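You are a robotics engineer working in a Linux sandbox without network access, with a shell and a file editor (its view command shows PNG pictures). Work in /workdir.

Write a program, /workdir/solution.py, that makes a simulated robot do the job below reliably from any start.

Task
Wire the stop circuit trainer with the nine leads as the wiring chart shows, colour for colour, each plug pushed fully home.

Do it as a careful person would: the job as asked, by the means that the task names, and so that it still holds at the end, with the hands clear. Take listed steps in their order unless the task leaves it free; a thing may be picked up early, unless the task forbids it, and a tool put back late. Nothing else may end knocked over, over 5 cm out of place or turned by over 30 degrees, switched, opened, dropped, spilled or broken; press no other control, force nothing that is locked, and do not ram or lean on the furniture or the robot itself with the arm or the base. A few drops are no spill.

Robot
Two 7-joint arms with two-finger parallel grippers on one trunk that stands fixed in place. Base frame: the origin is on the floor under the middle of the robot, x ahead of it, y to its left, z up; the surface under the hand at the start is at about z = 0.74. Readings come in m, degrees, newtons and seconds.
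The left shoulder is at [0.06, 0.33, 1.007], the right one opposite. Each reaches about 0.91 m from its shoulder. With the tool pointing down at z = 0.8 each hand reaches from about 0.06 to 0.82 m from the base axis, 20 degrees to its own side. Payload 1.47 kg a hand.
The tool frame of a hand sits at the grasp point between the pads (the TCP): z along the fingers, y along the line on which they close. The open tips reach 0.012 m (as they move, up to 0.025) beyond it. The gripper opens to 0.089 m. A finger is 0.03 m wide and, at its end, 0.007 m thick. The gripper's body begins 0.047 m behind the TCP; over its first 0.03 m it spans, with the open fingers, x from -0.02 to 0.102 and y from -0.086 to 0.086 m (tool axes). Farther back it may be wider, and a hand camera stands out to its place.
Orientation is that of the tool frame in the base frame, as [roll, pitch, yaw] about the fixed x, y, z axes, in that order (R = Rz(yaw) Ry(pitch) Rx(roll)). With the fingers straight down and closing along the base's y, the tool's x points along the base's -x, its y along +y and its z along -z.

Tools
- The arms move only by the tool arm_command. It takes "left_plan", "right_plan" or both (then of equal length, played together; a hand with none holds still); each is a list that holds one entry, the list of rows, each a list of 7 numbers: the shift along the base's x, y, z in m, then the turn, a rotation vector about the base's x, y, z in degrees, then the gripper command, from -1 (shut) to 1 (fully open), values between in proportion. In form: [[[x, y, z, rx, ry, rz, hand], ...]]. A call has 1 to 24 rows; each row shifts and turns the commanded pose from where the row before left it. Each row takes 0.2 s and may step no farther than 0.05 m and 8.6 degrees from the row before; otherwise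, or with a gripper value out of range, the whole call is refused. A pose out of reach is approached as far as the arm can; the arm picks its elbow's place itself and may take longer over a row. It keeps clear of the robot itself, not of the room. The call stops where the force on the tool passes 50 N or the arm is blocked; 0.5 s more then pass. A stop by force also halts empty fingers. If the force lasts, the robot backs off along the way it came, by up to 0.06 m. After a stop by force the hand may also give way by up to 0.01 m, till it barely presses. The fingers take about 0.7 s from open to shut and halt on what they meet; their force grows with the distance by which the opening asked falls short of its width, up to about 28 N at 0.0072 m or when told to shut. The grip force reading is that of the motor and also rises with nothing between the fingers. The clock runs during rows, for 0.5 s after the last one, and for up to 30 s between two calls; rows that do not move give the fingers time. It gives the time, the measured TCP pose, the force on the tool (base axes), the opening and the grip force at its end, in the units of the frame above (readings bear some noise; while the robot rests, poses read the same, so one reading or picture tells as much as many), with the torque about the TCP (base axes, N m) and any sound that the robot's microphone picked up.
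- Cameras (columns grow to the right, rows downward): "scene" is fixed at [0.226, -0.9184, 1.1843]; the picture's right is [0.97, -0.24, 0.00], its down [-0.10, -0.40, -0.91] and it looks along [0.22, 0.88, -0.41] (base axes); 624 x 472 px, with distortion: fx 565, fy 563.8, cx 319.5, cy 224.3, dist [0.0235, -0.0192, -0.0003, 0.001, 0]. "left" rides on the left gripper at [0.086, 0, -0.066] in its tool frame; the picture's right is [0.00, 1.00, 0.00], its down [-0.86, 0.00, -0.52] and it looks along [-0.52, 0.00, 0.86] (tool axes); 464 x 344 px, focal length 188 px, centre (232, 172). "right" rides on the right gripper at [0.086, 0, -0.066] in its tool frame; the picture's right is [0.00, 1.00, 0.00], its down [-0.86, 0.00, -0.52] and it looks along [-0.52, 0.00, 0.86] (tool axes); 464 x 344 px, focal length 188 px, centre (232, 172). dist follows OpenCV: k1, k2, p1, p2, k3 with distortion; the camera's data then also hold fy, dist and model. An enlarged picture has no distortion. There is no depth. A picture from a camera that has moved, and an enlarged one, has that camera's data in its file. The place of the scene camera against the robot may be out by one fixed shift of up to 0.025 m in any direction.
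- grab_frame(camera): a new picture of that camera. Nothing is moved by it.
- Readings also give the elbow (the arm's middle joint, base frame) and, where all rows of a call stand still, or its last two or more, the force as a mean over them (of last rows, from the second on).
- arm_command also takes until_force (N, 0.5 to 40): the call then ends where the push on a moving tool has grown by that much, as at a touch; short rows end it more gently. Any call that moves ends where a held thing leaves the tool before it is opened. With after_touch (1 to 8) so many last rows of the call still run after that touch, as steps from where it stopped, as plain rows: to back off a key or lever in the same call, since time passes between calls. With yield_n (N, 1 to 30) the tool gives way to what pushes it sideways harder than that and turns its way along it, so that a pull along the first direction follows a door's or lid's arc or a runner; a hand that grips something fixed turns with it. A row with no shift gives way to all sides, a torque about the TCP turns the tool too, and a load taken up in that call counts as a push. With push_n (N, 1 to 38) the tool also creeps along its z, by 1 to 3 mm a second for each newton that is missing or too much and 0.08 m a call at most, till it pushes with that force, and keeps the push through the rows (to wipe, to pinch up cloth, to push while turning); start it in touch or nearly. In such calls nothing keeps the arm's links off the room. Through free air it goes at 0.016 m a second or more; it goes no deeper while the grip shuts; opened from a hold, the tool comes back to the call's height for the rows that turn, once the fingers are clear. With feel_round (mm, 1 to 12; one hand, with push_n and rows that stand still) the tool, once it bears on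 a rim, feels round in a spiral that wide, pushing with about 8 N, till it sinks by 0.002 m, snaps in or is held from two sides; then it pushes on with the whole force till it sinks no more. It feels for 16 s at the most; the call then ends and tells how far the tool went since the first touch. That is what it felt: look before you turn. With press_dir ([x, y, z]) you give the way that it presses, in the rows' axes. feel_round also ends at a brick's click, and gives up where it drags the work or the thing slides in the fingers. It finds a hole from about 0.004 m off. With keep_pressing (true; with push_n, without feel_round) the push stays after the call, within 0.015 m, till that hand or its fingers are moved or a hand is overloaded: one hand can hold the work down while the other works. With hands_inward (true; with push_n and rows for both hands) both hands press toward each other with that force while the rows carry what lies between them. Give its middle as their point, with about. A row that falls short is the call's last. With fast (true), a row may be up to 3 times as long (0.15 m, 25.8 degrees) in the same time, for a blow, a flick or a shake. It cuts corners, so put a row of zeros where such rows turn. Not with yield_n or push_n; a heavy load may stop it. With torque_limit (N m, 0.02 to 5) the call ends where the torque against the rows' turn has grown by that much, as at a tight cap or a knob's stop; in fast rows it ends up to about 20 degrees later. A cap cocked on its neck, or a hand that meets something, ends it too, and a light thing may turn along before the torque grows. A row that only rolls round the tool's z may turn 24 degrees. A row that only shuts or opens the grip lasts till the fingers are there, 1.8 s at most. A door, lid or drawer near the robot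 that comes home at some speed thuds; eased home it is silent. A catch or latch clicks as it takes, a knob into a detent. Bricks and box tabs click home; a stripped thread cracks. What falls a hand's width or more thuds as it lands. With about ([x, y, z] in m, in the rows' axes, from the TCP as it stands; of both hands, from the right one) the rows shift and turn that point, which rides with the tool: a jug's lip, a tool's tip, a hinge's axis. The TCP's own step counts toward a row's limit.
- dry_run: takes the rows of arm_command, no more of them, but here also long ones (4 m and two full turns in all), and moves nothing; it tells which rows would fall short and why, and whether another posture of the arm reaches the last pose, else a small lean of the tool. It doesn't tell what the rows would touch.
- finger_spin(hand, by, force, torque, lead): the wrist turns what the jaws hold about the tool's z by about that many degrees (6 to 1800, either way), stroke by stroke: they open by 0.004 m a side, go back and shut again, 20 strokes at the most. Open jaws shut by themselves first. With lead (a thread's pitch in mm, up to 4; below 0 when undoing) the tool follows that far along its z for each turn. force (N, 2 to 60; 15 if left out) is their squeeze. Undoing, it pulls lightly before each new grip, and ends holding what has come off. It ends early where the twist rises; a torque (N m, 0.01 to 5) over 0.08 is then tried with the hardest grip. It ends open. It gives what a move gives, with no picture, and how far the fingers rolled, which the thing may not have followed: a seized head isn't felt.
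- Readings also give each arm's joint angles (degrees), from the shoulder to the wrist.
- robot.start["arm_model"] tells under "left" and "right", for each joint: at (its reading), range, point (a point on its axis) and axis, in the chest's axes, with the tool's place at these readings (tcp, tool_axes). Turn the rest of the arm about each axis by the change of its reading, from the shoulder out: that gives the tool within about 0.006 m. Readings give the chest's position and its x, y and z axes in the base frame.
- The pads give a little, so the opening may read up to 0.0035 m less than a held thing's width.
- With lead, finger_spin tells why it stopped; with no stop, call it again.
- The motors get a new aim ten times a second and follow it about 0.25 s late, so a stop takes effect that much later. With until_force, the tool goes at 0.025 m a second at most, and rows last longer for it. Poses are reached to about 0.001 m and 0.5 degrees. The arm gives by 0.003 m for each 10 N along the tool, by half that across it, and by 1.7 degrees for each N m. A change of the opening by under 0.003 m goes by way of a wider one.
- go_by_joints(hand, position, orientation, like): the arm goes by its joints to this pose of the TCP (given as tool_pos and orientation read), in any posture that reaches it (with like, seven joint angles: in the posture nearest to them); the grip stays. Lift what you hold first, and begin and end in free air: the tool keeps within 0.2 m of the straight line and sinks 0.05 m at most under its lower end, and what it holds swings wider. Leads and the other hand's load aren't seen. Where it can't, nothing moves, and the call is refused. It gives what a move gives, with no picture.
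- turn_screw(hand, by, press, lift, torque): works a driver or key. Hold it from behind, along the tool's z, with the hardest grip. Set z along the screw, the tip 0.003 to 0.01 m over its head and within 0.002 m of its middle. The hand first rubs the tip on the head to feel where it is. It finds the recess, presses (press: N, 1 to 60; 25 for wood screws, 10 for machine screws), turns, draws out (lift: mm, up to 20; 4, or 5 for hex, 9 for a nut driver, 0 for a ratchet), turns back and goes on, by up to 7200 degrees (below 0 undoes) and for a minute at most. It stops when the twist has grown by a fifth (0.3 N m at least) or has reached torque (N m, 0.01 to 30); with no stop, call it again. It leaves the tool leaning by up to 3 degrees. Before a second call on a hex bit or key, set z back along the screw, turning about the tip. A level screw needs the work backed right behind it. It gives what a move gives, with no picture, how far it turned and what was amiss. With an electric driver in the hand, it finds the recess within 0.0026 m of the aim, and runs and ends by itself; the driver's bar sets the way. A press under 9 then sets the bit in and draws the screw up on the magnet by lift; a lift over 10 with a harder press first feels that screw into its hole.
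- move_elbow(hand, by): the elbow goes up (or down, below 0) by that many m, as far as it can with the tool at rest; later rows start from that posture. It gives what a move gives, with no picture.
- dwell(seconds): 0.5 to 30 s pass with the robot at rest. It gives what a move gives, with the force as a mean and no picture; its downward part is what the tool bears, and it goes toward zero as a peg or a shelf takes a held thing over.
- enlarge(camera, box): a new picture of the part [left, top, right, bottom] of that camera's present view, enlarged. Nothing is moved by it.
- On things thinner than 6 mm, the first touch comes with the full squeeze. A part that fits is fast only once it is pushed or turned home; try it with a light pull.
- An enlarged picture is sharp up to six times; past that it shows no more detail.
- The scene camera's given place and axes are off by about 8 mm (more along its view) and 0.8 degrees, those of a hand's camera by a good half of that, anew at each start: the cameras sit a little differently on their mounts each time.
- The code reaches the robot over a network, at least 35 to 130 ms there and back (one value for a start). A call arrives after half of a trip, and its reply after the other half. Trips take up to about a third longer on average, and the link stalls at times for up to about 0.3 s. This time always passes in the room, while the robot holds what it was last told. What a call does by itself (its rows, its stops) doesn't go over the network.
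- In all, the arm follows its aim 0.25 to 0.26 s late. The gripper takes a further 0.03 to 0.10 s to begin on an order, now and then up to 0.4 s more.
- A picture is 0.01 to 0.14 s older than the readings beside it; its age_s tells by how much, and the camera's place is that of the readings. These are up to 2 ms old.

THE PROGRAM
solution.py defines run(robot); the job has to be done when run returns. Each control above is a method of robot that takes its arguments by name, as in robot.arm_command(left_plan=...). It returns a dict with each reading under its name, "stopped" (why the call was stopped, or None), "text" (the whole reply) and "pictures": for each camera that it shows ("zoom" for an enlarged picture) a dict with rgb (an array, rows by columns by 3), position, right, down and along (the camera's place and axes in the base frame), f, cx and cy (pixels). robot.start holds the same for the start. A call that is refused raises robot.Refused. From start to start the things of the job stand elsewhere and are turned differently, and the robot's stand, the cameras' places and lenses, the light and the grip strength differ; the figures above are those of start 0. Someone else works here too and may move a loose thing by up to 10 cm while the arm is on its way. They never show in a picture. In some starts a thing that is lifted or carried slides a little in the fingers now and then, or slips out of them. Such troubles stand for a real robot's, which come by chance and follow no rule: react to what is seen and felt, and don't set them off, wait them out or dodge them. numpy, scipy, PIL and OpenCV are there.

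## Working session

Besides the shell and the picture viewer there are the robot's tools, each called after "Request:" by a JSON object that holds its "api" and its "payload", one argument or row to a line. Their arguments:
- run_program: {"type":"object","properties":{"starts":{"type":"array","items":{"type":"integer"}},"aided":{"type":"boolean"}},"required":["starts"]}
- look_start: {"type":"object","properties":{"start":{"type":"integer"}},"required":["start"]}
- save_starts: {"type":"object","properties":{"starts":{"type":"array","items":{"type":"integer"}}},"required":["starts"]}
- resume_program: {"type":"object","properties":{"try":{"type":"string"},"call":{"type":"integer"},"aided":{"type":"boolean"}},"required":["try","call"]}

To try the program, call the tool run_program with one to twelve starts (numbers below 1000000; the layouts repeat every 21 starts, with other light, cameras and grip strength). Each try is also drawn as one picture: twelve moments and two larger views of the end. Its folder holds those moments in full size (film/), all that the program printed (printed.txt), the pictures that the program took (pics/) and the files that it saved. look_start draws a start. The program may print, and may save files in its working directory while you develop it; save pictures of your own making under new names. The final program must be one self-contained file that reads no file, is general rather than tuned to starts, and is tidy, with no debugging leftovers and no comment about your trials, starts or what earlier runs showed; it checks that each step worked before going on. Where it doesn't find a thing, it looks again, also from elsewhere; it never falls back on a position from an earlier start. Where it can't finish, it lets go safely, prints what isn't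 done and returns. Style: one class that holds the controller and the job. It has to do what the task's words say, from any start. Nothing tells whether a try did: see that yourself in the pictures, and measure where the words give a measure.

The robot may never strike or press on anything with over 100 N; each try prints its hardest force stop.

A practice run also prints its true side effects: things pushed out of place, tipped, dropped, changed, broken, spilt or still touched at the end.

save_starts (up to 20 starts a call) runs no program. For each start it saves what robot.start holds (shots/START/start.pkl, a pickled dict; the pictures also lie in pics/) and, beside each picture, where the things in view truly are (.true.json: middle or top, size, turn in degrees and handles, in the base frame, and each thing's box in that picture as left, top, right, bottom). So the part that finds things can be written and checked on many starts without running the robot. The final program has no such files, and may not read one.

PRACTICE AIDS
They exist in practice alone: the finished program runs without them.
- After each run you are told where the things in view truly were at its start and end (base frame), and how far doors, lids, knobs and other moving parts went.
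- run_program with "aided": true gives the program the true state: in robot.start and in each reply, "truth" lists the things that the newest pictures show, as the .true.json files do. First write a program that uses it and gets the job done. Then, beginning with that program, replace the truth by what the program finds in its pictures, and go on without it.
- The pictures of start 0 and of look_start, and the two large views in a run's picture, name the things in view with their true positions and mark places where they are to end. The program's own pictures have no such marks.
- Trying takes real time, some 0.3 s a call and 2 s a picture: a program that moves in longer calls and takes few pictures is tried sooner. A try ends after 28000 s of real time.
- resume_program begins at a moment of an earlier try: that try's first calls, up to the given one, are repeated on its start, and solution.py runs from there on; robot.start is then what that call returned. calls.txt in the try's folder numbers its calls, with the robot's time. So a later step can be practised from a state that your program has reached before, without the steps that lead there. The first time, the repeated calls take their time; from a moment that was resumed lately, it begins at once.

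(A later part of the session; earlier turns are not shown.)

```bash
cd /workdir; sed -n 641,924p dev/job.py; cat dev/rig.py dev/dbg.py dev/lg.sh dev/log.sh dev/stub.sh
```

```text
            spot = spots[0] if self.move(hand, np.r_[(here[:3] + nearer)[:2], self.HOVER, here[3:]], until_force=5) else None
        else:
            anchor = spot = self.lift_free(hand, held, spots, 0.40)
        self.note("spot", spot, self.width(hand))
        if spot is None or not self.holding(hand, held):
            return self.put_down(hand)
        self.spot = spot
        if not self.upright(held) and not self.stand_up(hand, held, scene, anchor, place, tether):
            return self.put_down(hand, spot)
        paths, costs = self.approaches(scene, held, socket, anchor, tether)
        k = self.swing_to(hand, paths, costs)
        self.note("approach", k is not None and (paths[k][0].round(2), costs[k].round(1), costs.min().round(1)))
        if k is None or not self.move(hand, paths[k][1:-1], step=0.016) or not self.holding(hand, held):
            return self.put_down(hand, spot)
        yaw = paths[k][0][3]
        if not any(self.insert(hand, held, socket, yaw) or not self.holding(hand, held) for _ in range(2)):
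            self.peek(hand, place, 0.2)
            return self.put_down(hand, spot)
        outlet = self.unit(self.axes(self.pose(hand)) @ held.outlet * [1, 1, 0])
        self.move(hand, opening=0.02)
        self.rise(hand, 0.025, step=0.01)
        self.outlets.append((socket, outlet))
        proud = self.press_home(hand, socket, yaw)
        if proud > -0.003:
            self.seated[socket] = Record(colour=grip.colour, rear=place + (self.BARREL + max(proud, 0)) * self.UP, axis=-self.UP,
                                         outlet=outlet, socket=socket, home=proud < self.HOME, checked=False, tugs=[], quality=1, margin=1)
        self.rise(hand, self.HOVER + 0.02 - self.pose(hand)[2], opening=self.SPAN)
        self.peek(hand, place, 0.5)
        return socket in self.seated

    # ------------------------------------------------------------ the job

    def colour_of(self, socket):
        return next(self.COLOURS.index(lead[0]) for lead in self.WIRING if socket in lead[1:])

    def mate_of(self, socket):
        return next(lead[3 - lead.index(socket)] for lead in self.WIRING if socket in lead[1:])

    def tethers(self):
        """The plugs that are in while their leads' other plugs are not."""
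        return [plug for name, plug in self.seated.items() if self.mate_of(name) not in self.seated]

    def next_socket(self, colour):
        """Where the first plug of a loose lead of that colour is to go."""
        return next((a for _, a, b in self.WIRING if self.colour_of(a) == colour and a not in self.seated and b not in self.seated), None)

    def choices(self, scene, colour, plugs, marks, extra, lead=None):
        """The best grip on each of some plugs and the best on a cable, with an extra cost."""
        socket, found = self.next_socket(colour), []
        for plug in plugs:
            stuck = any(p is not plug and p.axis[2] < -0.94 for p in plugs)
            found.append((self.best_grip(self.plug_grips(scene, plug), socket), 12 * stuck + 12 * max(0, 0.75 - plug.quality)))
        stuck = lead and any(p.axis[2] < -0.94 for p in lead.plugs)
        found.append((self.best_grip(self.cable_grips(scene, colour, marks), socket), 7 + 8 * bool(stuck)))
        return [Record(**vars(grip), marks=marks, extra=extra + more, lead=lead) for grip, more in found if grip]

    def attempt(self, grips, scene):
        """Go through the most promising grips on loose leads till one is borne out by a close look, and use it."""
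        grips = sorted(grips, key=lambda g: g.cost + g.extra)[:4]
        self.note("choices", *[self.told(g) for g in grips])
        for k, guess in enumerate(grips):
            grip = self.refine(guess)
            rival = min([g.cost + g.extra for g in grips[k + 1:]] + [np.inf])
            if grip and grip.cost < (10 if grip.plug else 25) + 2 * self.stalls and \
                    (grip.cost < guess.cost + 3 or grip.cost + guess.extra < rival + 3):
                if guess.lead:
                    self.forget(scene, guess.lead)
                if grip.plug:
                    self.bystanders = scene.plugs
                done = self.plug_in(grip, scene, None) if grip.plug else self.lay_out(grip, scene)
                self.note("RESULT", "plug" if grip.plug else "cable", grip.socket, done)
                self.failures += [] if done else [grip.point]
                return
            self.failures.append(guess.point)

    def disorder(self, socket):
        """How much the cable of a socket's lead would lie in the way of the sockets still empty."""
        ends = socket, self.mate_of(socket)
        empty = np.array([p for n, p in self.sockets.items() if n not in self.seated and n not in ends] or [[9, 9, 9]])
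        return sum((np.exp(-((empty[:, 1] - y) / 0.06) ** 2) * (empty[:, 0] < x - 0.01)).sum() for x, y, _ in map(self.sockets.get, ends))

    def begin_lead(self, scene):
        """Choose the loose lead that comes best, from the top of the heap, and work on its first plug."""
        grips = []
        for colour in filter(self.next_socket, range(5)):
            extra, leads = self.disorder(self.next_socket(colour)), [lead for lead in scene.leads if lead.colour == colour]
            least = min(map(self.burial, scene.leads), default=0)
            for lead in leads:
                self.note("lead", self.COLOURS[colour], [p.centre.round(3) for p in lead.plugs], "doubt %.0f buried %.1f" % (lead.doubt, self.burial(lead)))
                if self.burial(lead) < least + 0.9 + 0.3 * self.stalls:
                    grips += self.choices(scene, colour, lead.plugs, self.marks_on(lead), extra + 20 * self.burial(lead) + 0.1 * lead.doubt, lead)
            if self.stalls > 1 or not leads:
                for plug in scene.plugs:
                    if plug.colour == colour and plug.quality > 0.6 and not any(plug is p for lead in leads for p in lead.plugs):
                        grips += self.choices(scene, colour, [plug], [], extra + 16)
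                known = [self.trace(scene, p, [])[1][0] for p in self.seated.values() if p.colour == colour] + [lead.path for lead in leads]
                grips += self.choices(scene, colour, [], self.loose_marks(scene, colour, known), extra + 20)
        self.attempt(grips, scene)

    def clear_off(self, scene, lead):
        """Move the top one of the loose leads that lie on a lead elsewhere; false if there are none."""
        heap = [lead]
        for lower in heap:
            heap += [upper for upper, weight in lower.under if weight > 0.6 and not any(upper is h for h in heap)]
        grips = [grip for upper in heap[1:] if self.next_socket(upper.colour) and not any(hasattr(p, "socket") for p in upper.plugs)
                 for grip in self.choices(scene, upper.colour, [], self.marks_on(upper), 20 * self.burial(upper), upper)]
        if grips:
            self.attempt(grips, scene)
        return bool(grips)

    def partner(self, scene, lead, tether):
        """Where the loose plug of a half wired lead is and within what distance, or None if that isn't clear."""
        plugs = [p for p in lead.plugs if p is not tether] if lead else []
        if not self.next_socket(tether.colour) and sum(p.colour == tether.colour for p in self.tethers()) == 1:
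            plugs = plugs or sorted([p for p in scene.plugs if p.colour == tether.colour and p.quality > 0.6], key=lambda p: -p.quality)
            return (plugs[0].centre, 0.02) if plugs else (lead.path[-1] if lead else self.spot, 0.07)
        rivals = [np.full(3, 9)] + [p.centre for p in self.bystanders if p.colour == tether.colour]
        clear = lambda point, by: np.linalg.norm(rivals - point, axis=1).min() > by
        self.note("partner", [p.centre for p in plugs], lead and "doubt %.0f margin %.0f" % (lead.doubt, lead.margin), self.spot)
        if plugs and clear(plugs[0].centre, 0.008) and lead.margin > 9 - self.stalls:
            return plugs[0].centre, 0.014
        rivals += [p.centre for o in scene.leads if o is not lead and o.colour == tether.colour and o.doubt < 25 for p in o.plugs]
        near = [p for p in scene.plugs if p.colour == tether.colour and p.quality > 0.55 and np.linalg.norm(p.centre - self.spot) < 0.13]
        guesses = [(p.centre, 0.02) for p in sorted(near, key=lambda p: -p.quality)] + [(self.spot, 0.075)]
        return next(((point, within) for point, within in guesses if clear(point, within + 0.03)), None)

    def finish_lead(self, scene, tether):
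        """Work on the loose plug of a half wired lead; if that can't be had, lay the lead out anew."""
        lead = next((lead for lead in scene.leads if any(p is tether for p in lead.plugs)), None)
        if lead and self.stalls < 4 and self.clear_off(scene, lead):
            return
        socket, found, grip = self.mate_of(tether.socket), self.partner(scene, lead, tether), None
        if found:
            point = np.r_[found[0][:2], max(found[0][2], 0.006)]
            grip = self.refine(Record(hand=self.working, colour=tether.colour, plug=True, point=point, socket=socket), found[1])
        if lead:
            self.forget(scene, lead)
        if not grip or grip.cost > 17 + self.stalls:
            self.reseat(tether, scene)
        elif self.plug_in(grip, scene, tether):
            self.last_scene = scene if lead and not self.burial(lead) else None
        else:
            self.failures.append(grip.point)
        self.note("RESULT second", socket, socket in self.seated)

    def reseat(self, plug, scene, socket=None):
        """Draw a plug out of its socket and put it in again, or into another one."""
        del self.seated[plug.socket]
        socket, plug.centre = socket or plug.socket, plug.rear + 0.015 * plug.axis
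        grip = self.best_grip(self.plug_grips(scene, plug), socket)
        self.note("RESEAT", plug.socket, self.told(grip))
        done = grip and self.plug_in(grip, scene, self.seated.get(self.mate_of(socket)))
        if not done:
            self.check(plug)

    def hand_for(self, socket):
        return min(self.HANDS, key=lambda h: max(self.service[h, socket], 0.6) - 0.1 * (h == self.working))

    def peel(self, grip, place, side, strand):
        """Poses that swing a grip on a caught cable round the plug to the side it passes on, and the angle they fall short by."""
        pinch = place + 0.004 * side
        offset = (grip.pose[:3] - pinch) * [1, 1, 0]
        angle = self.wrap(self.bearing(side) - self.bearing(offset))
        ends = [p.rear + self.OUTLET * p.axis + 0.015 * p.outlet for p in self.seated.values() if p.colour == grip.colour]
        ends = np.array([grip.point * [1, 1, 0] + 9 * self.UP] + [end for end in ends if np.linalg.norm(strand[8:] - end, axis=1).min() < 0.015])
        poses, short = [], abs(angle) - 30
        for share in np.linspace(0, 1, 9):
            turn = share * np.sign(angle) * max(0, abs(angle) - 30)
            point = pinch + (np.linalg.norm(offset) + 0.014 * share ** 2) * self.heading(self.bearing(offset) + turn)
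            pose = np.r_[point[:2], max(grip.pose[2], self.FACE + self.TIPS) + 0.002, grip.pose[3] + 0.7 * turn, 0, 0]
            taut = np.linalg.norm(ends - point, axis=1) > np.linalg.norm(ends - grip.point, axis=1) + 0.008
            if taut.any() or self.lowest_tips(pose, 0.003) > pose[2] - self.TIPS:
                break
            poses, short = poses + [pose], abs(angle) - 30 - abs(turn)
        return poses, short

    def unpinch(self, plug):
        """Draw the cable that keeps a plug from going home out from under it, and press the plug home."""
        place, grips = self.sockets[plug.socket], []
        scene = self.close_up(self.hand_for(plug.socket), [], place)
        colour, side, strands = self.caught(scene, place) or (0, None, [])
        for strand in strands:
            marks = [(strand[k], self.unit(strand[k + 1] - strand[k - 1]), k * self.STEP) for k in range(5, 15)]
            for grip in self.cable_grips(scene, colour, marks):
                grip.path, short = self.peel(grip, place, side, strand)
                grip.cost += (short / 15) ** 2 + 2 * sum(self.angle(grip.point - place, p - place) < 60 for p in plug.tugs)
                grips += [grip] * (len(grip.path) > 1)
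        grip = self.best_grip(grips, plug.socket)
        self.note("UNPINCH", plug.socket, self.told(grip), side, grip and (len(grip.path), grip.path[-1]))
        plug.tugs += [grip.point] if grip else [place] * 2
        if grip:
            self.failures.append(grip.point)
            if self.descend(grip.hand, grip):
                self.move(grip.hand, opening=0.0)
                self.travel(grip.hand, grip.path, step=0.004, until_force=25)
                self.note("tugged", self.pose(grip.hand), self.force(grip.hand), self.width(grip.hand))
                self.peek(grip.hand, place, 0.2)
            self.let_go(grip.hand, max(0.011, self.width(grip.hand) + 0.005))
        self.check(plug)

    def check(self, plug):
        """Feel whether a plug is still in its socket and home, and press it home if need be."""
        hand = self.hand_for(plug.socket)
        place = self.sockets[plug.socket]
        self.engage(hand)
        yaws = self.bearing(place - self.arms[hand]["point"][0]) + np.array([0, 45, -45, 90, -90])
        q, strain = self.plan(hand, np.array([[np.r_[place[:2], z, yaw, 0, 0] for z in (0.15, 0.085)] for yaw in yaws]))
        k, plug.checked = np.argmin(strain.clip(0.6)), True
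        self.seated[plug.socket] = plug
        if self.reach(hand, np.r_[place[:2], 0.15, yaws[k], 0, 0], q[k]):
            proud = self.press_home(hand, plug.socket, yaws[k])
            plug.home, plug.rear = proud < self.HOME, place + (self.BARREL + max(proud, 0)) * self.UP
            if proud < -0.003:
                del self.seated[plug.socket]
            self.rise(hand, 0.15 - self.pose(hand)[2])

    def next_step(self):
        """Do the next thing that the job needs; false once there is none."""
        home, pops = sum(p.home for p in self.seated.values()), self.pops
        amiss = [p for p in self.seated.values() if not p.home]
        crossed = [p for p in self.seated.values() if self.snags.count(p.colour) > 2 and self.next_socket(p.colour)]
        self.note("=====", len(self.seated), list(self.seated)[-2:], "stalls", self.stalls, "pops", pops)
        if pops or len(self.seated) == len(self.sockets) and not amiss:
            unchecked, self.pops = [p for p in self.seated.values() if pops or not p.checked], 0
            for plug in sorted(unchecked, key=lambda p: (p.rear[1], p.rear[0])):
                self.check(plug)
            return bool(unchecked or pops)
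        if amiss and len(amiss[0].tugs) < 4:
            self.unpinch(amiss[0])
        elif amiss:
            self.reseat(amiss[0], self.overview())
        elif self.tethers():
            self.finish_lead(self.overview(), self.tethers()[-1])
        elif crossed:
            self.snags = []
            self.reseat(crossed[-1], self.overview(), self.next_socket(crossed[-1].colour))
        else:
            self.begin_lead(self.overview())
        for plug in self.seated.values():
            plug.checked = False
        self.stalls = 0 if sum(p.home for p in self.seated.values()) > home else self.stalls + 1
        return True

    def wire(self):
        """Work till the job is done, or till it is clear that it can't be."""
        while self.stalls < self.PATIENCE and self.reading["time_s"] < self.TIME:
            try:
                if not self.next_step():
                    return
            except Exception as error:
                print("A step was broken off:", repr(error))
                self.stalls += 1
                self.release()

    def release(self):
        """Lay down whatever a hand still holds."""
        for hand in self.HANDS:
            if self.opening[hand] < self.SPAN:
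                self.put_down(hand)

    def run(self):
        self.start()
        views = self.set_up() or self.set_up()
        if not views:
            print("Not done: the trainer wasn't found, so no lead is wired.")
            return
        self.learn_print(views)
        self.rate_hands()
        self.wire()
        for hand in self.HANDS:
            self.park(hand)
        home = [name for name, plug in self.seated.items() if plug.home]
        undone = [f"{colour} {a} to {b}" for colour, a, b in self.WIRING if a not in home or b not in home]
        print("Not done: " + ", ".join(undone) if undone else "All nine leads are wired, and each plug was felt to be home.")

    def show(self, scene):
        pass

    def peek(self, hand, point, span):
        pass

    def told(self, g):
        return g and "<%s %s %s %s %s c%.1f+%.1f>" % (
            self.COLOURS[g.colour], "plug" if g.plug else "cable%.0f" % (1000 * g.mark[2]), g.socket, g.hand, (g.point * 1000).round().astype(int), g.cost, getattr(g, "extra", 0))
import sys; sys.path.insert(0,'/workdir/dev')
from job import *; from dbg import *
import vis, traceback
class T(Dbg,Job):
    def show(s,scene):
        os.makedirs('scenes',exist_ok=True)
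        hi=scene.low[:2]+np.array(scene.votes.shape[1:])*s.CELL
        px=0.001 if hi[1]-scene.low[1]>0.4 else 0.0005
        cv2.imwrite('scenes/%04d.png'%s.ncalls,vis.top(s,scene,[l.path for l in getattr(scene,'leads',[])],px=px,lo=scene.low[:2],hi=hi))
        if hasattr(scene,'leads'): s.note('leads',' '.join('%s%d/%.0f/%.0f/b%.1f'%('ygbrk'[l.colour],len(l.plugs),l.doubt,l.margin,s.burial(l)) for l in scene.leads))
        s.note('scene',[v['call'] for v in scene.views][::4],' '.join('(%.0f,%.0f,%.0f q%.0f m%.0f)'%(*p.centre*1000,p.quality*100,p.margin*100) for p in scene.plugs))
    def peek(s,hand,point,span): s.side(point,span)
def go(robot,minutes,state=None,steps=999):
    import importlib,time as tm
    t0=tm.time(); stamp=lambda:os.path.exists('/workdir/dev/RELOAD') and os.path.getmtime('/workdir/dev/RELOAD')
    last=stamp()
    if state: s=T.load(state,robot)
    else:
        s=T(robot); s.start(); s.learn_print(s.set_up()); s.rate_hands()
    errors=0
    for n in range(steps):
        if tm.time()-t0>60*minutes or os.path.exists('STOP') or os.path.exists('/workdir/dev/STOP') or errors>2: break
        if stamp()!=last:
            last=stamp()
            for m in ('core','see','job','dbg','vis','rig'): importlib.reload(sys.modules[m])
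            s.__class__=sys.modules['rig'].T; s.note('RELOADED')
        s.dump('step_%04d.pkl'%s.ncalls)
        try:
            if not s.next_step(): s.note('FINISHED'); break
        except Exception:
            s.note('ERROR',traceback.format_exc()); errors+=1
            for h in s.HANDS:
                if s.opening[h]<0.05: s.let_go(h)
    for h in s.HANDS: s.park(h)
    s.dump('end.pkl'); print(len(s.seated),'seated; wall min',round((tm.time()-t0)/60),'cpu',round(tm.process_time()))
import pickle, time, numpy as np, os
np.set_printoptions(precision=4,suppress=True,linewidth=220)
class Dbg:
    """mixin: log to log.txt, keep views"""
    def note(self,*w):
        with open('log.txt','a') as f: print('[%4d %6.1f %5.0f]'%(getattr(self,'ncalls',0),self.reading.get('time_s',0),time.process_time()),*w,file=f)
    def extra(self):
        return [l[:200] for l in self.reading['text'].split('\n') if not l.startswith(('left_','right_','chest','time','stops so','hardest press')) and 'allow a turn' not in l]
    def command(self,hand,rows,**o):
        ok=super().command(hand,rows,**o); self.ncalls=getattr(self,'ncalls',0)+1
        e=self.extra()
        if e or getattr(self,'verbose',0): self.note('  cmd',hand,len(rows),o or '',self.pose(hand).round(4),'w',self.width(hand),'F',self.force(hand).round(1),np.degrees(self.joints(hand)).round(0) if getattr(self,'verbose',0)>1 else '',e or '')
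        return ok
    def jump(self,hand,q):
        q0=self.joints(hand); ok=super().jump(hand,q); self.ncalls=getattr(self,'ncalls',0)+1
        e=self.extra()
        if ok and np.abs(self.joints(hand)-q).max()>0.2: self.note('  ODDJUMP',hand,np.degrees([q0,q,self.joints(hand)]).round().tolist())
        if e or getattr(self,'verbose',0): self.note('  jump',hand,ok,self.pose(hand).round(3),np.degrees(self.joints(hand)).round(0),e or '')
        return ok
    def picture(self,hand,box):
        v=super().picture(hand,box); self.ncalls=getattr(self,'ncalls',0)+1; v['call']=self.ncalls
        os.makedirs('views',exist_ok=True); pickle.dump({k:x for k,x in v.items() if k!='rgb'}|{'rgb':v['rgb']},open('views/%04d.pkl'%self.ncalls,'wb'))
        return v
    def dump(self,name=None):
        d={k:v for k,v in self.__dict__.items() if k not in('robot','last_scene')}|{'last_scene':None}
        d['reading']={k:v for k,v in self.reading.items() if k!='pictures'}
        pickle.dump(d,open(name or 'state_%04d.pkl'%self.ncalls,'wb'))
    @classmethod
    def load(cls,path,robot=None):
        s=cls.__new__(cls); s.__dict__.update(pickle.load(open(path,'rb'))); s.robot=robot
        if robot is not None and 'left_tool_pos' in robot.start: s.reading=robot.start
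        return s
    def side(self,p,span=0.12):
        c=self.scene_cam; w=self.turn@np.array(p[:3])+self.origin-np.array(c['position'])
        z=w@c['along']; u=c['cx']+c['f']*(w@c['right'])/z; v=c['cy']+c['f']*(w@c['down'])/z; h=np.clip(c["f"]*span/z/2,52,310)
        u=np.clip(u,h,624-h); v=np.clip(v,h*.756,472-h*.756)
        im=self.robot.enlarge(camera='scene',box=[int(u-h),int(v-h*.756),int(u+h),int(v+h*.756)])['pictures']['zoom']
        self.ncalls+=1; os.makedirs('views',exist_ok=True)
        import cv2
        pickle.dump(dict(rgb=cv2.resize(im['rgb'],(464,344)),call=self.ncalls,hand='scene'),open('views/%04d.pkl'%self.ncalls,'wb'))
    @property
    def scene_cam(self):
        k=int(os.getcwd().split('start')[-1])%21
        return pickle.load(open('/workdir/shots/%d/start.pkl'%k,'rb'))['pictures']['scene']
#!/bin/bash
# lg.sh RUN [from to width] : log without the routine lines
/workdir/dev/log.sh $1 ${2:-0} ${3:-99999} ${4:-150} | grep -vE "^[0-9]+ (hold .* \.[67][0-9]? \[|cover 0 |touch |entered \[[^ ]+ [^ ]+ -\.00[4-9]|descended|pivoted True|proud [^ ]+ -\.00[01]|roundabout|station [0-9])|^ *\[-?[0-9]"
#!/bin/bash
# log.sh RUN_DIR [from to width] : compact log
grep -vE "the force on the tool changed|^\[.*\] (lead|calibrated|trainer|scene|lift |pressed|closed 0.012|pushed)|heard: snap" /workdir/runs/$1/log.txt | awk -v a=${2:-0} -v b=${3:-99999} '{n=substr($0,2,4)+0} /^\[/{on=(n>=a&&n<=b)} on' | sed -E 's/^\[ *([0-9]+) +([0-9]+)\.[0-9] +[0-9]+\]/\1/; s/  +/ /g; s/\[ /[/g; s/namespace//; s/array//g; s/np.float64//g; s/([0-9]\.[0-9]{4})[0-9]+/\1/g; s/([1-9]\.[0-9])[0-9]+/\1/g; s/([ [-])0\./\1./g' | cut -c1-${4:-150}
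#!/bin/bash
printf "import sys; sys.path.insert(0,'/workdir/dev')\nfrom rig import *\ndef run(robot): go(robot,$1)\n" > /workdir/solution.py
```

```bash
cd /workdir; cat dev/see.py | sed -n 1,260p
```

```text
from core import *
import itertools
from scipy.spatial import cKDTree
from types import SimpleNamespace as Record


class See(Core):
    COLOURS = ("yellow", "green", "blue", "red", "black")
    CHROMA = ((0.17, -1.3, 0.42), (-0.75, -0.6, 0.33), (-0.35, 0.62, 0.3), (1.15, -0.12, 0.33))
    HUES = ((0.2, -1), (-0.75, -0.65), (-0.4, 0.9), (1, -0.05))
    PANEL = (-0.150, 0.050, -0.255, 0.165, 0.0347)
    RAIL = (0.099, 0.121, -0.365, 0.275, 0.022)
    TABS = (-0.080, -0.020, -0.276, 0.186, 0.005)
    STOP = (-0.067, -0.033, 0.118, 0.152, 0.052)
    LAMP = (-0.099, -0.073, -0.227, -0.201, 0.042)
    TABLE = (-0.185, 0.33, -0.64, 0.55)
    PROFILE = np.array([(0, 5.3), (0.7, 6), (28, 6), (30, 4.6)]) / 1000
    BARREL, LENGTH, OUTLET, LEAD = 0.030, 0.048, 0.021, 0.395
    CELL, STEP = 0.002, 0.005

    # ------------------------------------------------------------ what a picture shows

    def floor(self, points, margin=0.0):
        """Height of the fixed surface under points."""
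        height = np.zeros(np.shape(points)[:-1])
        for x0, x1, y0, y1, top in (self.TABS, self.RAIL, self.PANEL, self.LAMP, self.STOP):
            x, y = points[..., 0], points[..., 1]
            height = np.where((x > x0 - margin) & (x < x1 + margin) & (y > y0 - margin) & (y < y1 + margin), top, height)
        return height

    def outline(self, view, points, grow=0):
        """The mask of the points' convex hull in the view."""
        mask = np.zeros(view["rgb"].shape[:2], np.uint8)
        hull = cv2.convexHull((self.project(view, points).clip(-2e4, 2e4) * 16).astype(np.int32))
        cv2.fillConvexPoly(mask, hull, 1, shift=4)
        return (cv2.dilate(mask, np.ones((2 * grow + 1,) * 2, np.uint8)) if grow else mask) > 0

    def backdrop(self, view):
        """For each pixel the point of the fixed scene that it looks at, and whether that is an upright side."""
        eye, axes = self.camera(view)
        rows, columns = view["rgb"].shape[:2]
        u, v = (np.arange(columns) + 0.5 - view["cx"]) / view["f"], (np.arange(rows) + 0.5 - view["cy"]) / view["f"]
        ray = (axes[0, :, None, None] * u + axes[1, :, None, None] * v[:, None] + axes[2, :, None, None]).astype(np.float32)
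        inverse = 1 / np.where(np.abs(ray) < 1e-6, 1e-6, ray)
        x, y, z = eye.tolist()
        far, side = np.where(ray[2] < -0.05, -z * inverse[2], 9), np.zeros((rows, columns), bool)
        for x0, x1, y0, y1, top in (self.RAIL, self.PANEL):
            a, b, c, d = (x0 - x) * inverse[0], (x1 - x) * inverse[0], (y0 - y) * inverse[1], (y1 - y) * inverse[1]
            wall, lid = np.maximum(np.minimum(a, b), np.minimum(c, d)), (top - z) * inverse[2]
            enter = np.maximum(wall, lid)
            hit = (enter < np.minimum(np.maximum(a, b), np.maximum(c, d))) & (enter < far) & (lid > 0)
            far, side = np.where(hit, enter, far), np.where(hit, wall > lid, side)
        return eye.astype(np.float32)[:, None, None] + far * ray, side

    def study(self, view):
        """Add to a view how like each lead colour its pixels are, and what hides them."""
        if "like" in view:
            return view
        rgb = cv2.GaussianBlur(view["rgb"] * self.balance[view["hand"]], (0, 0), 0.5) + 4
        (x, y, z), side = self.backdrop(view)
        scale = view["f"] / self.camera(view)[0][2]
        spread = lambda mask, m: cv2.dilate(mask.astype(np.uint8), np.ones((2 * int(m * scale + 1) + 1,) * 2, np.uint8)) > 0
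        face, rail = ~side & (z > 0.03), ~side & (z > 0.01) & (z < 0.03)
        hand, pose = np.zeros_like(side), self.to_pose(view["hand"], *view["tool"])
        gap, tips = view["width"] / 2 - 0.0005, self.tips(view["width"])
        for sign in (1, -1):
            for thick, low, high in ((0.008, -0.016, tips + 0.0005), (0.015, -0.03, tips - 0.009), (0.045, -0.045, tips - 0.036)):
                box = self.corners((-0.0155, 0.0155), (sign * gap, sign * (gap + thick)), (low, high))
                hand |= self.outline(view, pose[:3] + box @ self.axes(pose).T, 2)
        hand |= self.outline(view, pose[:3] + self.corners((-0.02, 0.03), (-0.05, 0.05), (-0.047,)) @ self.axes(pose).T, 2)
        a, b = (1.12 * np.log((rgb[..., k] + 13) / (rgb[..., 1] + 13)) for k in (0, 2))
        along = np.array([(a * p + b * q) / (p * p + q * q) for p, q, _ in self.CHROMA])
        nearest = np.argmax(along * np.hypot(*np.array(self.CHROMA, np.float32).T[:2])[:, None, None], 0)
        along[0] -= 0.13 * spread(face & (y > 0.052), 0.001)
        like = [np.clip(0.5 + (along[k] - least) / 0.2, 0, 1) * (nearest == k) for k, (*_, least) in enumerate(self.CHROMA)]
        like = list(np.maximum(like, self.streaks(rgb, 2 * int(0.005 * scale + 1) + 1, spread(face & (y > 0.052), 0.003))))
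        grey, tinted = rgb.max(2), np.max(like, 0)
        table = (z < 0.001) & (x > self.TABLE[0]) & (x < 0.29) & (y > self.TABLE[2]) & (y < self.TABLE[3])
        plain = ~hand & (tinted < 0.1)
        murky = spread(side | ((x > self.TABS[0]) & (x < self.TABS[1]) & (y > self.TABS[2] - 0.002) & (y < self.TABS[3] + 0.002) & table), 0.0012)
        murky |= spread(~(table | face | rail), 0.001) | spread(table, 0.0003) & spread(rail | face, 0.0003)
        murky |= rail & (np.hypot(x - 0.11, (y + 0.045) % 0.034 - 0.017) < 0.0045)
        murky |= face & (cv2.remap(self.print, (y - self.PANEL[2]) * 2000, (x - self.PANEL[0]) * 2000, cv2.INTER_NEAREST) > 0)
        floors = [m & plain & ~murky for m in (table, rail, face)]
        levels = [(m.sum() * weight, np.percentile(grey[m], 80) / k if m.any() else 150)
                  for m, k, weight in zip(floors, (1, 0.7, 1.35), (1, 0.1, 1))]
        on_table, _, on_face = (np.float32(level if count > 2000 else max(levels)[1]) for count, level in levels)
        grey = grey / np.where(face, on_face, on_table)
        warmth = cv2.GaussianBlur(a - b, (0, 0), 0.8)
        cold, warm = ((np.median(warmth[m]) - warmth) / 0.16 * k if m.any() else 0 * warmth for m, k in zip(floors, (1, -1)))
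        dark = 0.5 + (0.75 - grey) * 2
        for ground, hue, level in ((floors[0], cold, 0.6), (floors[1], warm, 0.65)):
            groove, hollow = (self.dip(grey, ground, 2 * int(m * scale + 1) + 1) for m in (0.003, 0.009))
            dark = np.where(ground, 0.3 * hue.clip(-0.5, 1) + 0.6 * (level - grey) + 0.5 * groove + 0.55 * hollow, dark)
        like.append(np.clip(3 * dark - 1, 0, 1) * (tinted < 0.1) * (1 - cv2.dilate(tinted, np.ones((3, 3), np.uint8))))
        metal = np.where(table & ~murky, cold.clip(0, 1), np.nan)
        hidden = np.where(hand | (x > 0.315) & spread(plain & (warmth < np.median(warmth[table] if table.any() else 0) - 0.08), 0.012), 9, z)
        for k, (x0, x1, y0, y1, top) in ((3, self.STOP), (1, self.LAMP)):
            rim = self.heading(np.arange(0, 360, 30)) * (x1 - x0) / 2 + [(x0 + x1) / 2, (y0 + y1) / 2, 0]
            mask = self.outline(view, np.vstack([rim + [0, 0, top], rim + [0, 0, self.FACE]]))
            hidden[spread(mask, 0.001) & spread((like[k] > 0.1) | (like[4] > 0.1), 0.0005)] = 9
        view.update(like=np.array(like, np.float32), hidden=hidden.astype(np.float32), murky=murky, face=face,
                    grey=grey, metal=metal.astype(np.float32), scale=scale, eye=self.camera(view)[0], lens=self.matrix(view))
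        return view

    def streaks(self, rgb, size, yellow_field):
        """How like each colour thin lines are, which blur has mixed with the plain ground round them."""
        ground = cv2.medianBlur(rgb.clip(0, 255).astype(np.uint8), size).astype(np.float32)
        share = cv2.GaussianBlur((rgb - ground) / (ground + 13), (0, 0), 0.6)
        plain = np.abs(np.log((ground[..., ::2] + 13) / (ground[..., 1:2] + 13))).max(2) < 0.33
        hues = self.unit(np.array(self.HUES, np.float32))
        along = np.moveaxis((share[..., ::2] - share[..., 1:2]) @ hues.T, 2, 0)
        along[0] *= ~yellow_field
        like = np.clip(0.5 + (along - np.array([0.2, 0.11, 0.12, 0.16], np.float32)[:, None, None]) / 0.08, 0, 1)
        return like * (along == along.max(0)) * (plain & (share.min(2) < -0.08))

    @staticmethod
    def dip(grey, ground, size):
        """How much darker pixels are than the ground on both sides of them."""
        kernel = np.ones((size, size), np.uint8)
        light = cv2.erode(np.where(ground, cv2.dilate(grey * ground, kernel), np.float32(9)), kernel)
        return 1 - grey / np.maximum(light, grey)

    def learn_print(self, views):
        """Balance the cameras' colours on the panel, and map its print, which is not to be taken for the black lead."""
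        self.print, self.balance, layers = np.zeros((400, 840), np.uint8), {}, []
        for hand in self.HANDS:
            flat = [self.flatten(v, v["rgb"], self.FACE, (-0.14, -0.24), (60, 90), 0.003) for v in views if v["hand"] == hand]
            pixels = np.vstack([[100, 100, 100], *(f[f[..., 1] > 60] for f in flat)])
            self.balance[hand] = (np.median(pixels[:, 1:2] / pixels.clip(1), 0) * [1.01, 1, 0.96]).astype(np.float32)
        for view in (self.study(dict(v)) for v in views):
            shown = np.where((view["hidden"] < 1) & (view["like"][1:4].max(0) < 0.3), view["grey"], np.nan)
            layer = self.flatten(view, shown.astype(np.float32), self.FACE, self.PANEL[::2], self.print.shape, 0.0005)
            layers.append(np.where(layer > 0, layer, np.nan))
        grey = np.nanmedian(layers + [np.ones(self.print.shape)], 0)
        dark = grey < 0.8 * cv2.morphologyEx(grey, cv2.MORPH_CLOSE, np.ones((45, 45), np.uint8))
        self.print = cv2.dilate(dark.astype(np.uint8), cv2.getStructuringElement(cv2.MORPH_ELLIPSE, (5, 5)))

    def tips(self, width):
        """How far the finger tips reach beyond the TCP."""
        return float(np.interp(width, (0.025, 0.04, 0.06, 0.089), (self.TIPS, 0.0245, 0.0215, 0.0128)))

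    def read(self, view, image, points, outside=0.0):
        """Values of an image of the view at points of the room."""
        p = points.reshape(-1, 3) @ view["lens"][:, :3].T + view["lens"][:, 3]
        u = np.pad((p[:, :2] / np.maximum(p[:, 2:], 1e-3)).astype(np.float32), ((0, -len(p) % 64), (0, 0)))
        values = cv2.remap(image, u.reshape(-1, 64, 2), None, cv2.INTER_LINEAR, borderValue=outside)
        return values.ravel()[:len(p)].reshape(points.shape[:-1])

    def evidence(self, view, colour, points):
        """How like the colour the view is at points, and whether it can tell."""
        key = "blind", colour
        if key not in view:
            blind = np.delete(view["like"][:4], [colour] * (colour < 4), 0).max(0)
            view[key] = np.maximum(blind, view["murky"] if colour == 4 else view["like"][4] * ~view["murky"])
        sure = (self.read(view, view["hidden"], points, 9.0) < points[..., 2] + 0.002) & (self.read(view, view[key], points) < 0.5)
        return self.read(view, view["like"][colour], points), sure

    # ------------------------------------------------------------ the leads in space

    def carve(self, views, low, high, top=0.11):
        """Count for each cell of a box the views that show each colour there, and those that show none."""
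        low = np.r_[np.maximum(low[:2], (-0.22, -0.65)), 0.0015]
        shape = (np.r_[np.minimum(high[:2], (0.37, 0.55)), top] - low) / self.CELL
        votes = np.zeros(np.ceil(shape[[2, 0, 1]]).astype(int), np.int32)
        for view in map(self.study, views):
            grow = np.ones((2 * int(0.0006 * view["scale"] + 0.6) + 1,) * 2, np.uint8)
            hits = view["like"] > 0.5
            hits[4] &= ~view["murky"]
            hits = np.array([cv2.dilate(hit.astype(np.uint8), grow) for hit in hits], np.int32)
            coloured = hits[:4].any(0)
            code = (hits << 4 * np.arange(5, dtype=np.int32)[:, None, None]).sum(0, np.int32)
            code += (~coloured & (hits[4] == 0)) * np.int32(1 << 20)
            code += (~coloured & (hits[4] == 0) & ~view["murky"]) * np.int32(1 << 24)
            rays = np.linalg.solve(view["lens"][:, :3], self.corners((0, 464), (0, 344), (1,)).T).T
            for k, plane in enumerate(votes):
                z = low[2] + k * self.CELL
                seen = (view["eye"] + rays * ((z - view["eye"][2]) / np.minimum(rays[:, 2:], -0.1)) - low)[:, :2] / self.CELL
                (i0, j0), (i1, j1) = seen.min(0).clip(0, plane.shape).astype(int), seen.max(0).clip(0, plane.shape).astype(int)
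                if i1 > i0 and j1 > j0:
                    if z < 0.06:
                        shown = code * (view["hidden"] < z + 0.0005)
                    level = [[0, self.CELL, low[0] + i0 * self.CELL], [self.CELL, 0, low[1] + j0 * self.CELL], [0, 0, z], [0, 0, 1]]
                    plane[i0:i1, j0:j1] += cv2.warpPerspective(shown, view["lens"] @ level, (j1 - j0, i1 - i0),
                                                               flags=cv2.INTER_NEAREST | cv2.WARP_INVERSE_MAP)
        scene = Record(views=views, low=low, votes=votes, points=[], plugs=[])
        cells = np.argwhere((votes & 0xEEEEE) > 0)
        points = low + cells[:, [1, 2, 0]] * self.CELL
        for colour in range(5):
            hits, misses = self.tally(votes[tuple(cells.T)], colour)
            there = (hits >= 2 + 4 * misses) & (points[:, 2] > self.floor(points, -0.001))
            if colour == 4:
                there &= (hits >= 3) & (points[:, 2] > self.floor(points, 0.002) + 0.0012)
                there[there] = cKDTree(np.vstack(scene.points + [[9, 9, 9]])).query(points[there], distance_upper_bound=0.0035)[0] > 1
            scene.points.append(points[there])
        return scene

    @staticmethod
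    def tally(votes, colour):
        return (votes >> 4 * colour) & 15, (votes >> (24 if colour == 4 else 20)) & 15

    def poll(self, scene, colour, points):
        """The views for and against the colour at points."""
        cells = np.round((points - scene.low) / self.CELL).astype(int)[..., [2, 0, 1]]
        inside = ((cells >= 0) & (cells < scene.votes.shape)).all(-1)
        votes = scene.votes[tuple(np.moveaxis(cells * inside[..., None], -1, 0))]
        return self.tally(votes * inside, colour)

    def across(self, axis):
        """Two directions square to the axis and to each other, the first one level."""
        first = self.unit(np.cross(axis + [1e-6, 0, 0], [0, 0, 1]))
        return first, np.cross(first, axis)

    def contour(self, eye, rear, axis):
        """Points and normals of a barrel's outline as seen from eye."""
        side = self.unit(np.cross(axis, rear - eye))
        sides = np.repeat([side, -side], 8, 0)
        points = [rear + np.tile(np.linspace(0.002, 0.027, 8), 2)[:, None] * axis + 0.006 * sides]
        normals = [sides]
        for end, angles in ((0, -np.radians([25, 50, 70, 90, 110, 130, 155])), (self.BARREL, np.radians([20, 40, 60, 120, 140, 160]))):
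            normal = np.outer(np.cos(angles), side) + np.outer(np.sin(angles), np.cross(self.unit(rear + end * axis - eye), side))
            radial = normal - np.outer(normal @ axis, axis)
            s, r = self.PROFILE[np.argmax(np.c_[normal @ axis, np.linalg.norm(radial, axis=1)] @ self.PROFILE.T, 1)].T
            points.append(rear + s[:, None] * axis + r[:, None] * self.unit(radial))
            normals.append(normal)
        return np.vstack(points), np.vstack(normals)

    def fit_barrel(self, views, colour, rear, axis, bands=(0.004, 0.003, 0.002, 0.002), prior=None):
        """Fit a barrel's outline to the edges in the views; gives its pose and how well it is borne out."""
        first, prior = np.r_[rear + 0.015 * axis, axis], np.diag([0.05] * 3 + [0.001] * 3) if prior is None else prior
        for band in bands:
            rows, offsets, tested, centre = [np.zeros((0, 6))], [[]], 0, rear + 0.015 * axis
            for view in views:
                points, normals = self.contour(view["eye"], rear, axis)
                like, sure = self.evidence(view, colour, points[:, None] + normals[:, None] * np.linspace(-band, band, 13)[:, None])
                sure = sure[:, 3:].all(1)
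                like = np.maximum.accumulate(like[:, ::-1], 1)[:, ::-1]
                good = sure & (like[:, 0] > 0.7) & (like[:, -1] < 0.35)
                tested += sure.sum()
                offsets.append((np.trapezoid(like, dx=band / 6) - band)[good])
                rows.append(np.c_[normals, normals * ((points - centre) @ axis)[:, None]][good])
            rows, offsets, step = np.vstack(rows), np.concatenate(offsets), np.zeros(6)
            if len(offsets) < 6:
                return rear, axis, 0.0, 0
            hold = np.vstack([prior, np.r_[0, 0, 0, axis]])
            pull = np.r_[prior @ (first - np.r_[centre, axis]), 0]
            for _ in range(3):
                weight = 1 / np.sqrt(1 + ((offsets - rows @ step) / (0.2 * band)) ** 2)
                step = np.linalg.lstsq(np.vstack([rows * weight[:, None], hold]), np.r_[offsets * weight, pull], rcond=None)[0]
            axis = self.unit(axis + step[3:])
            rear = centre + step[:3] - 0.015 * axis
        borne = (np.abs(offsets - rows @ step) < 0.0009).sum()
        return rear, axis, borne / max(tested, 1), borne

    def support(self, views, colour, points):
        """Mean likeness to the colour at points, over the views that can tell."""
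        like, sure = np.moveaxis(np.array([self.evidence(v, colour, points) for v in views]), 1, 0)
        return ((like * sure).sum(0) + 0.1) / (sure.sum(0) + 0.3)

    def complete_plug(self, views, colour, rear, axis):
```

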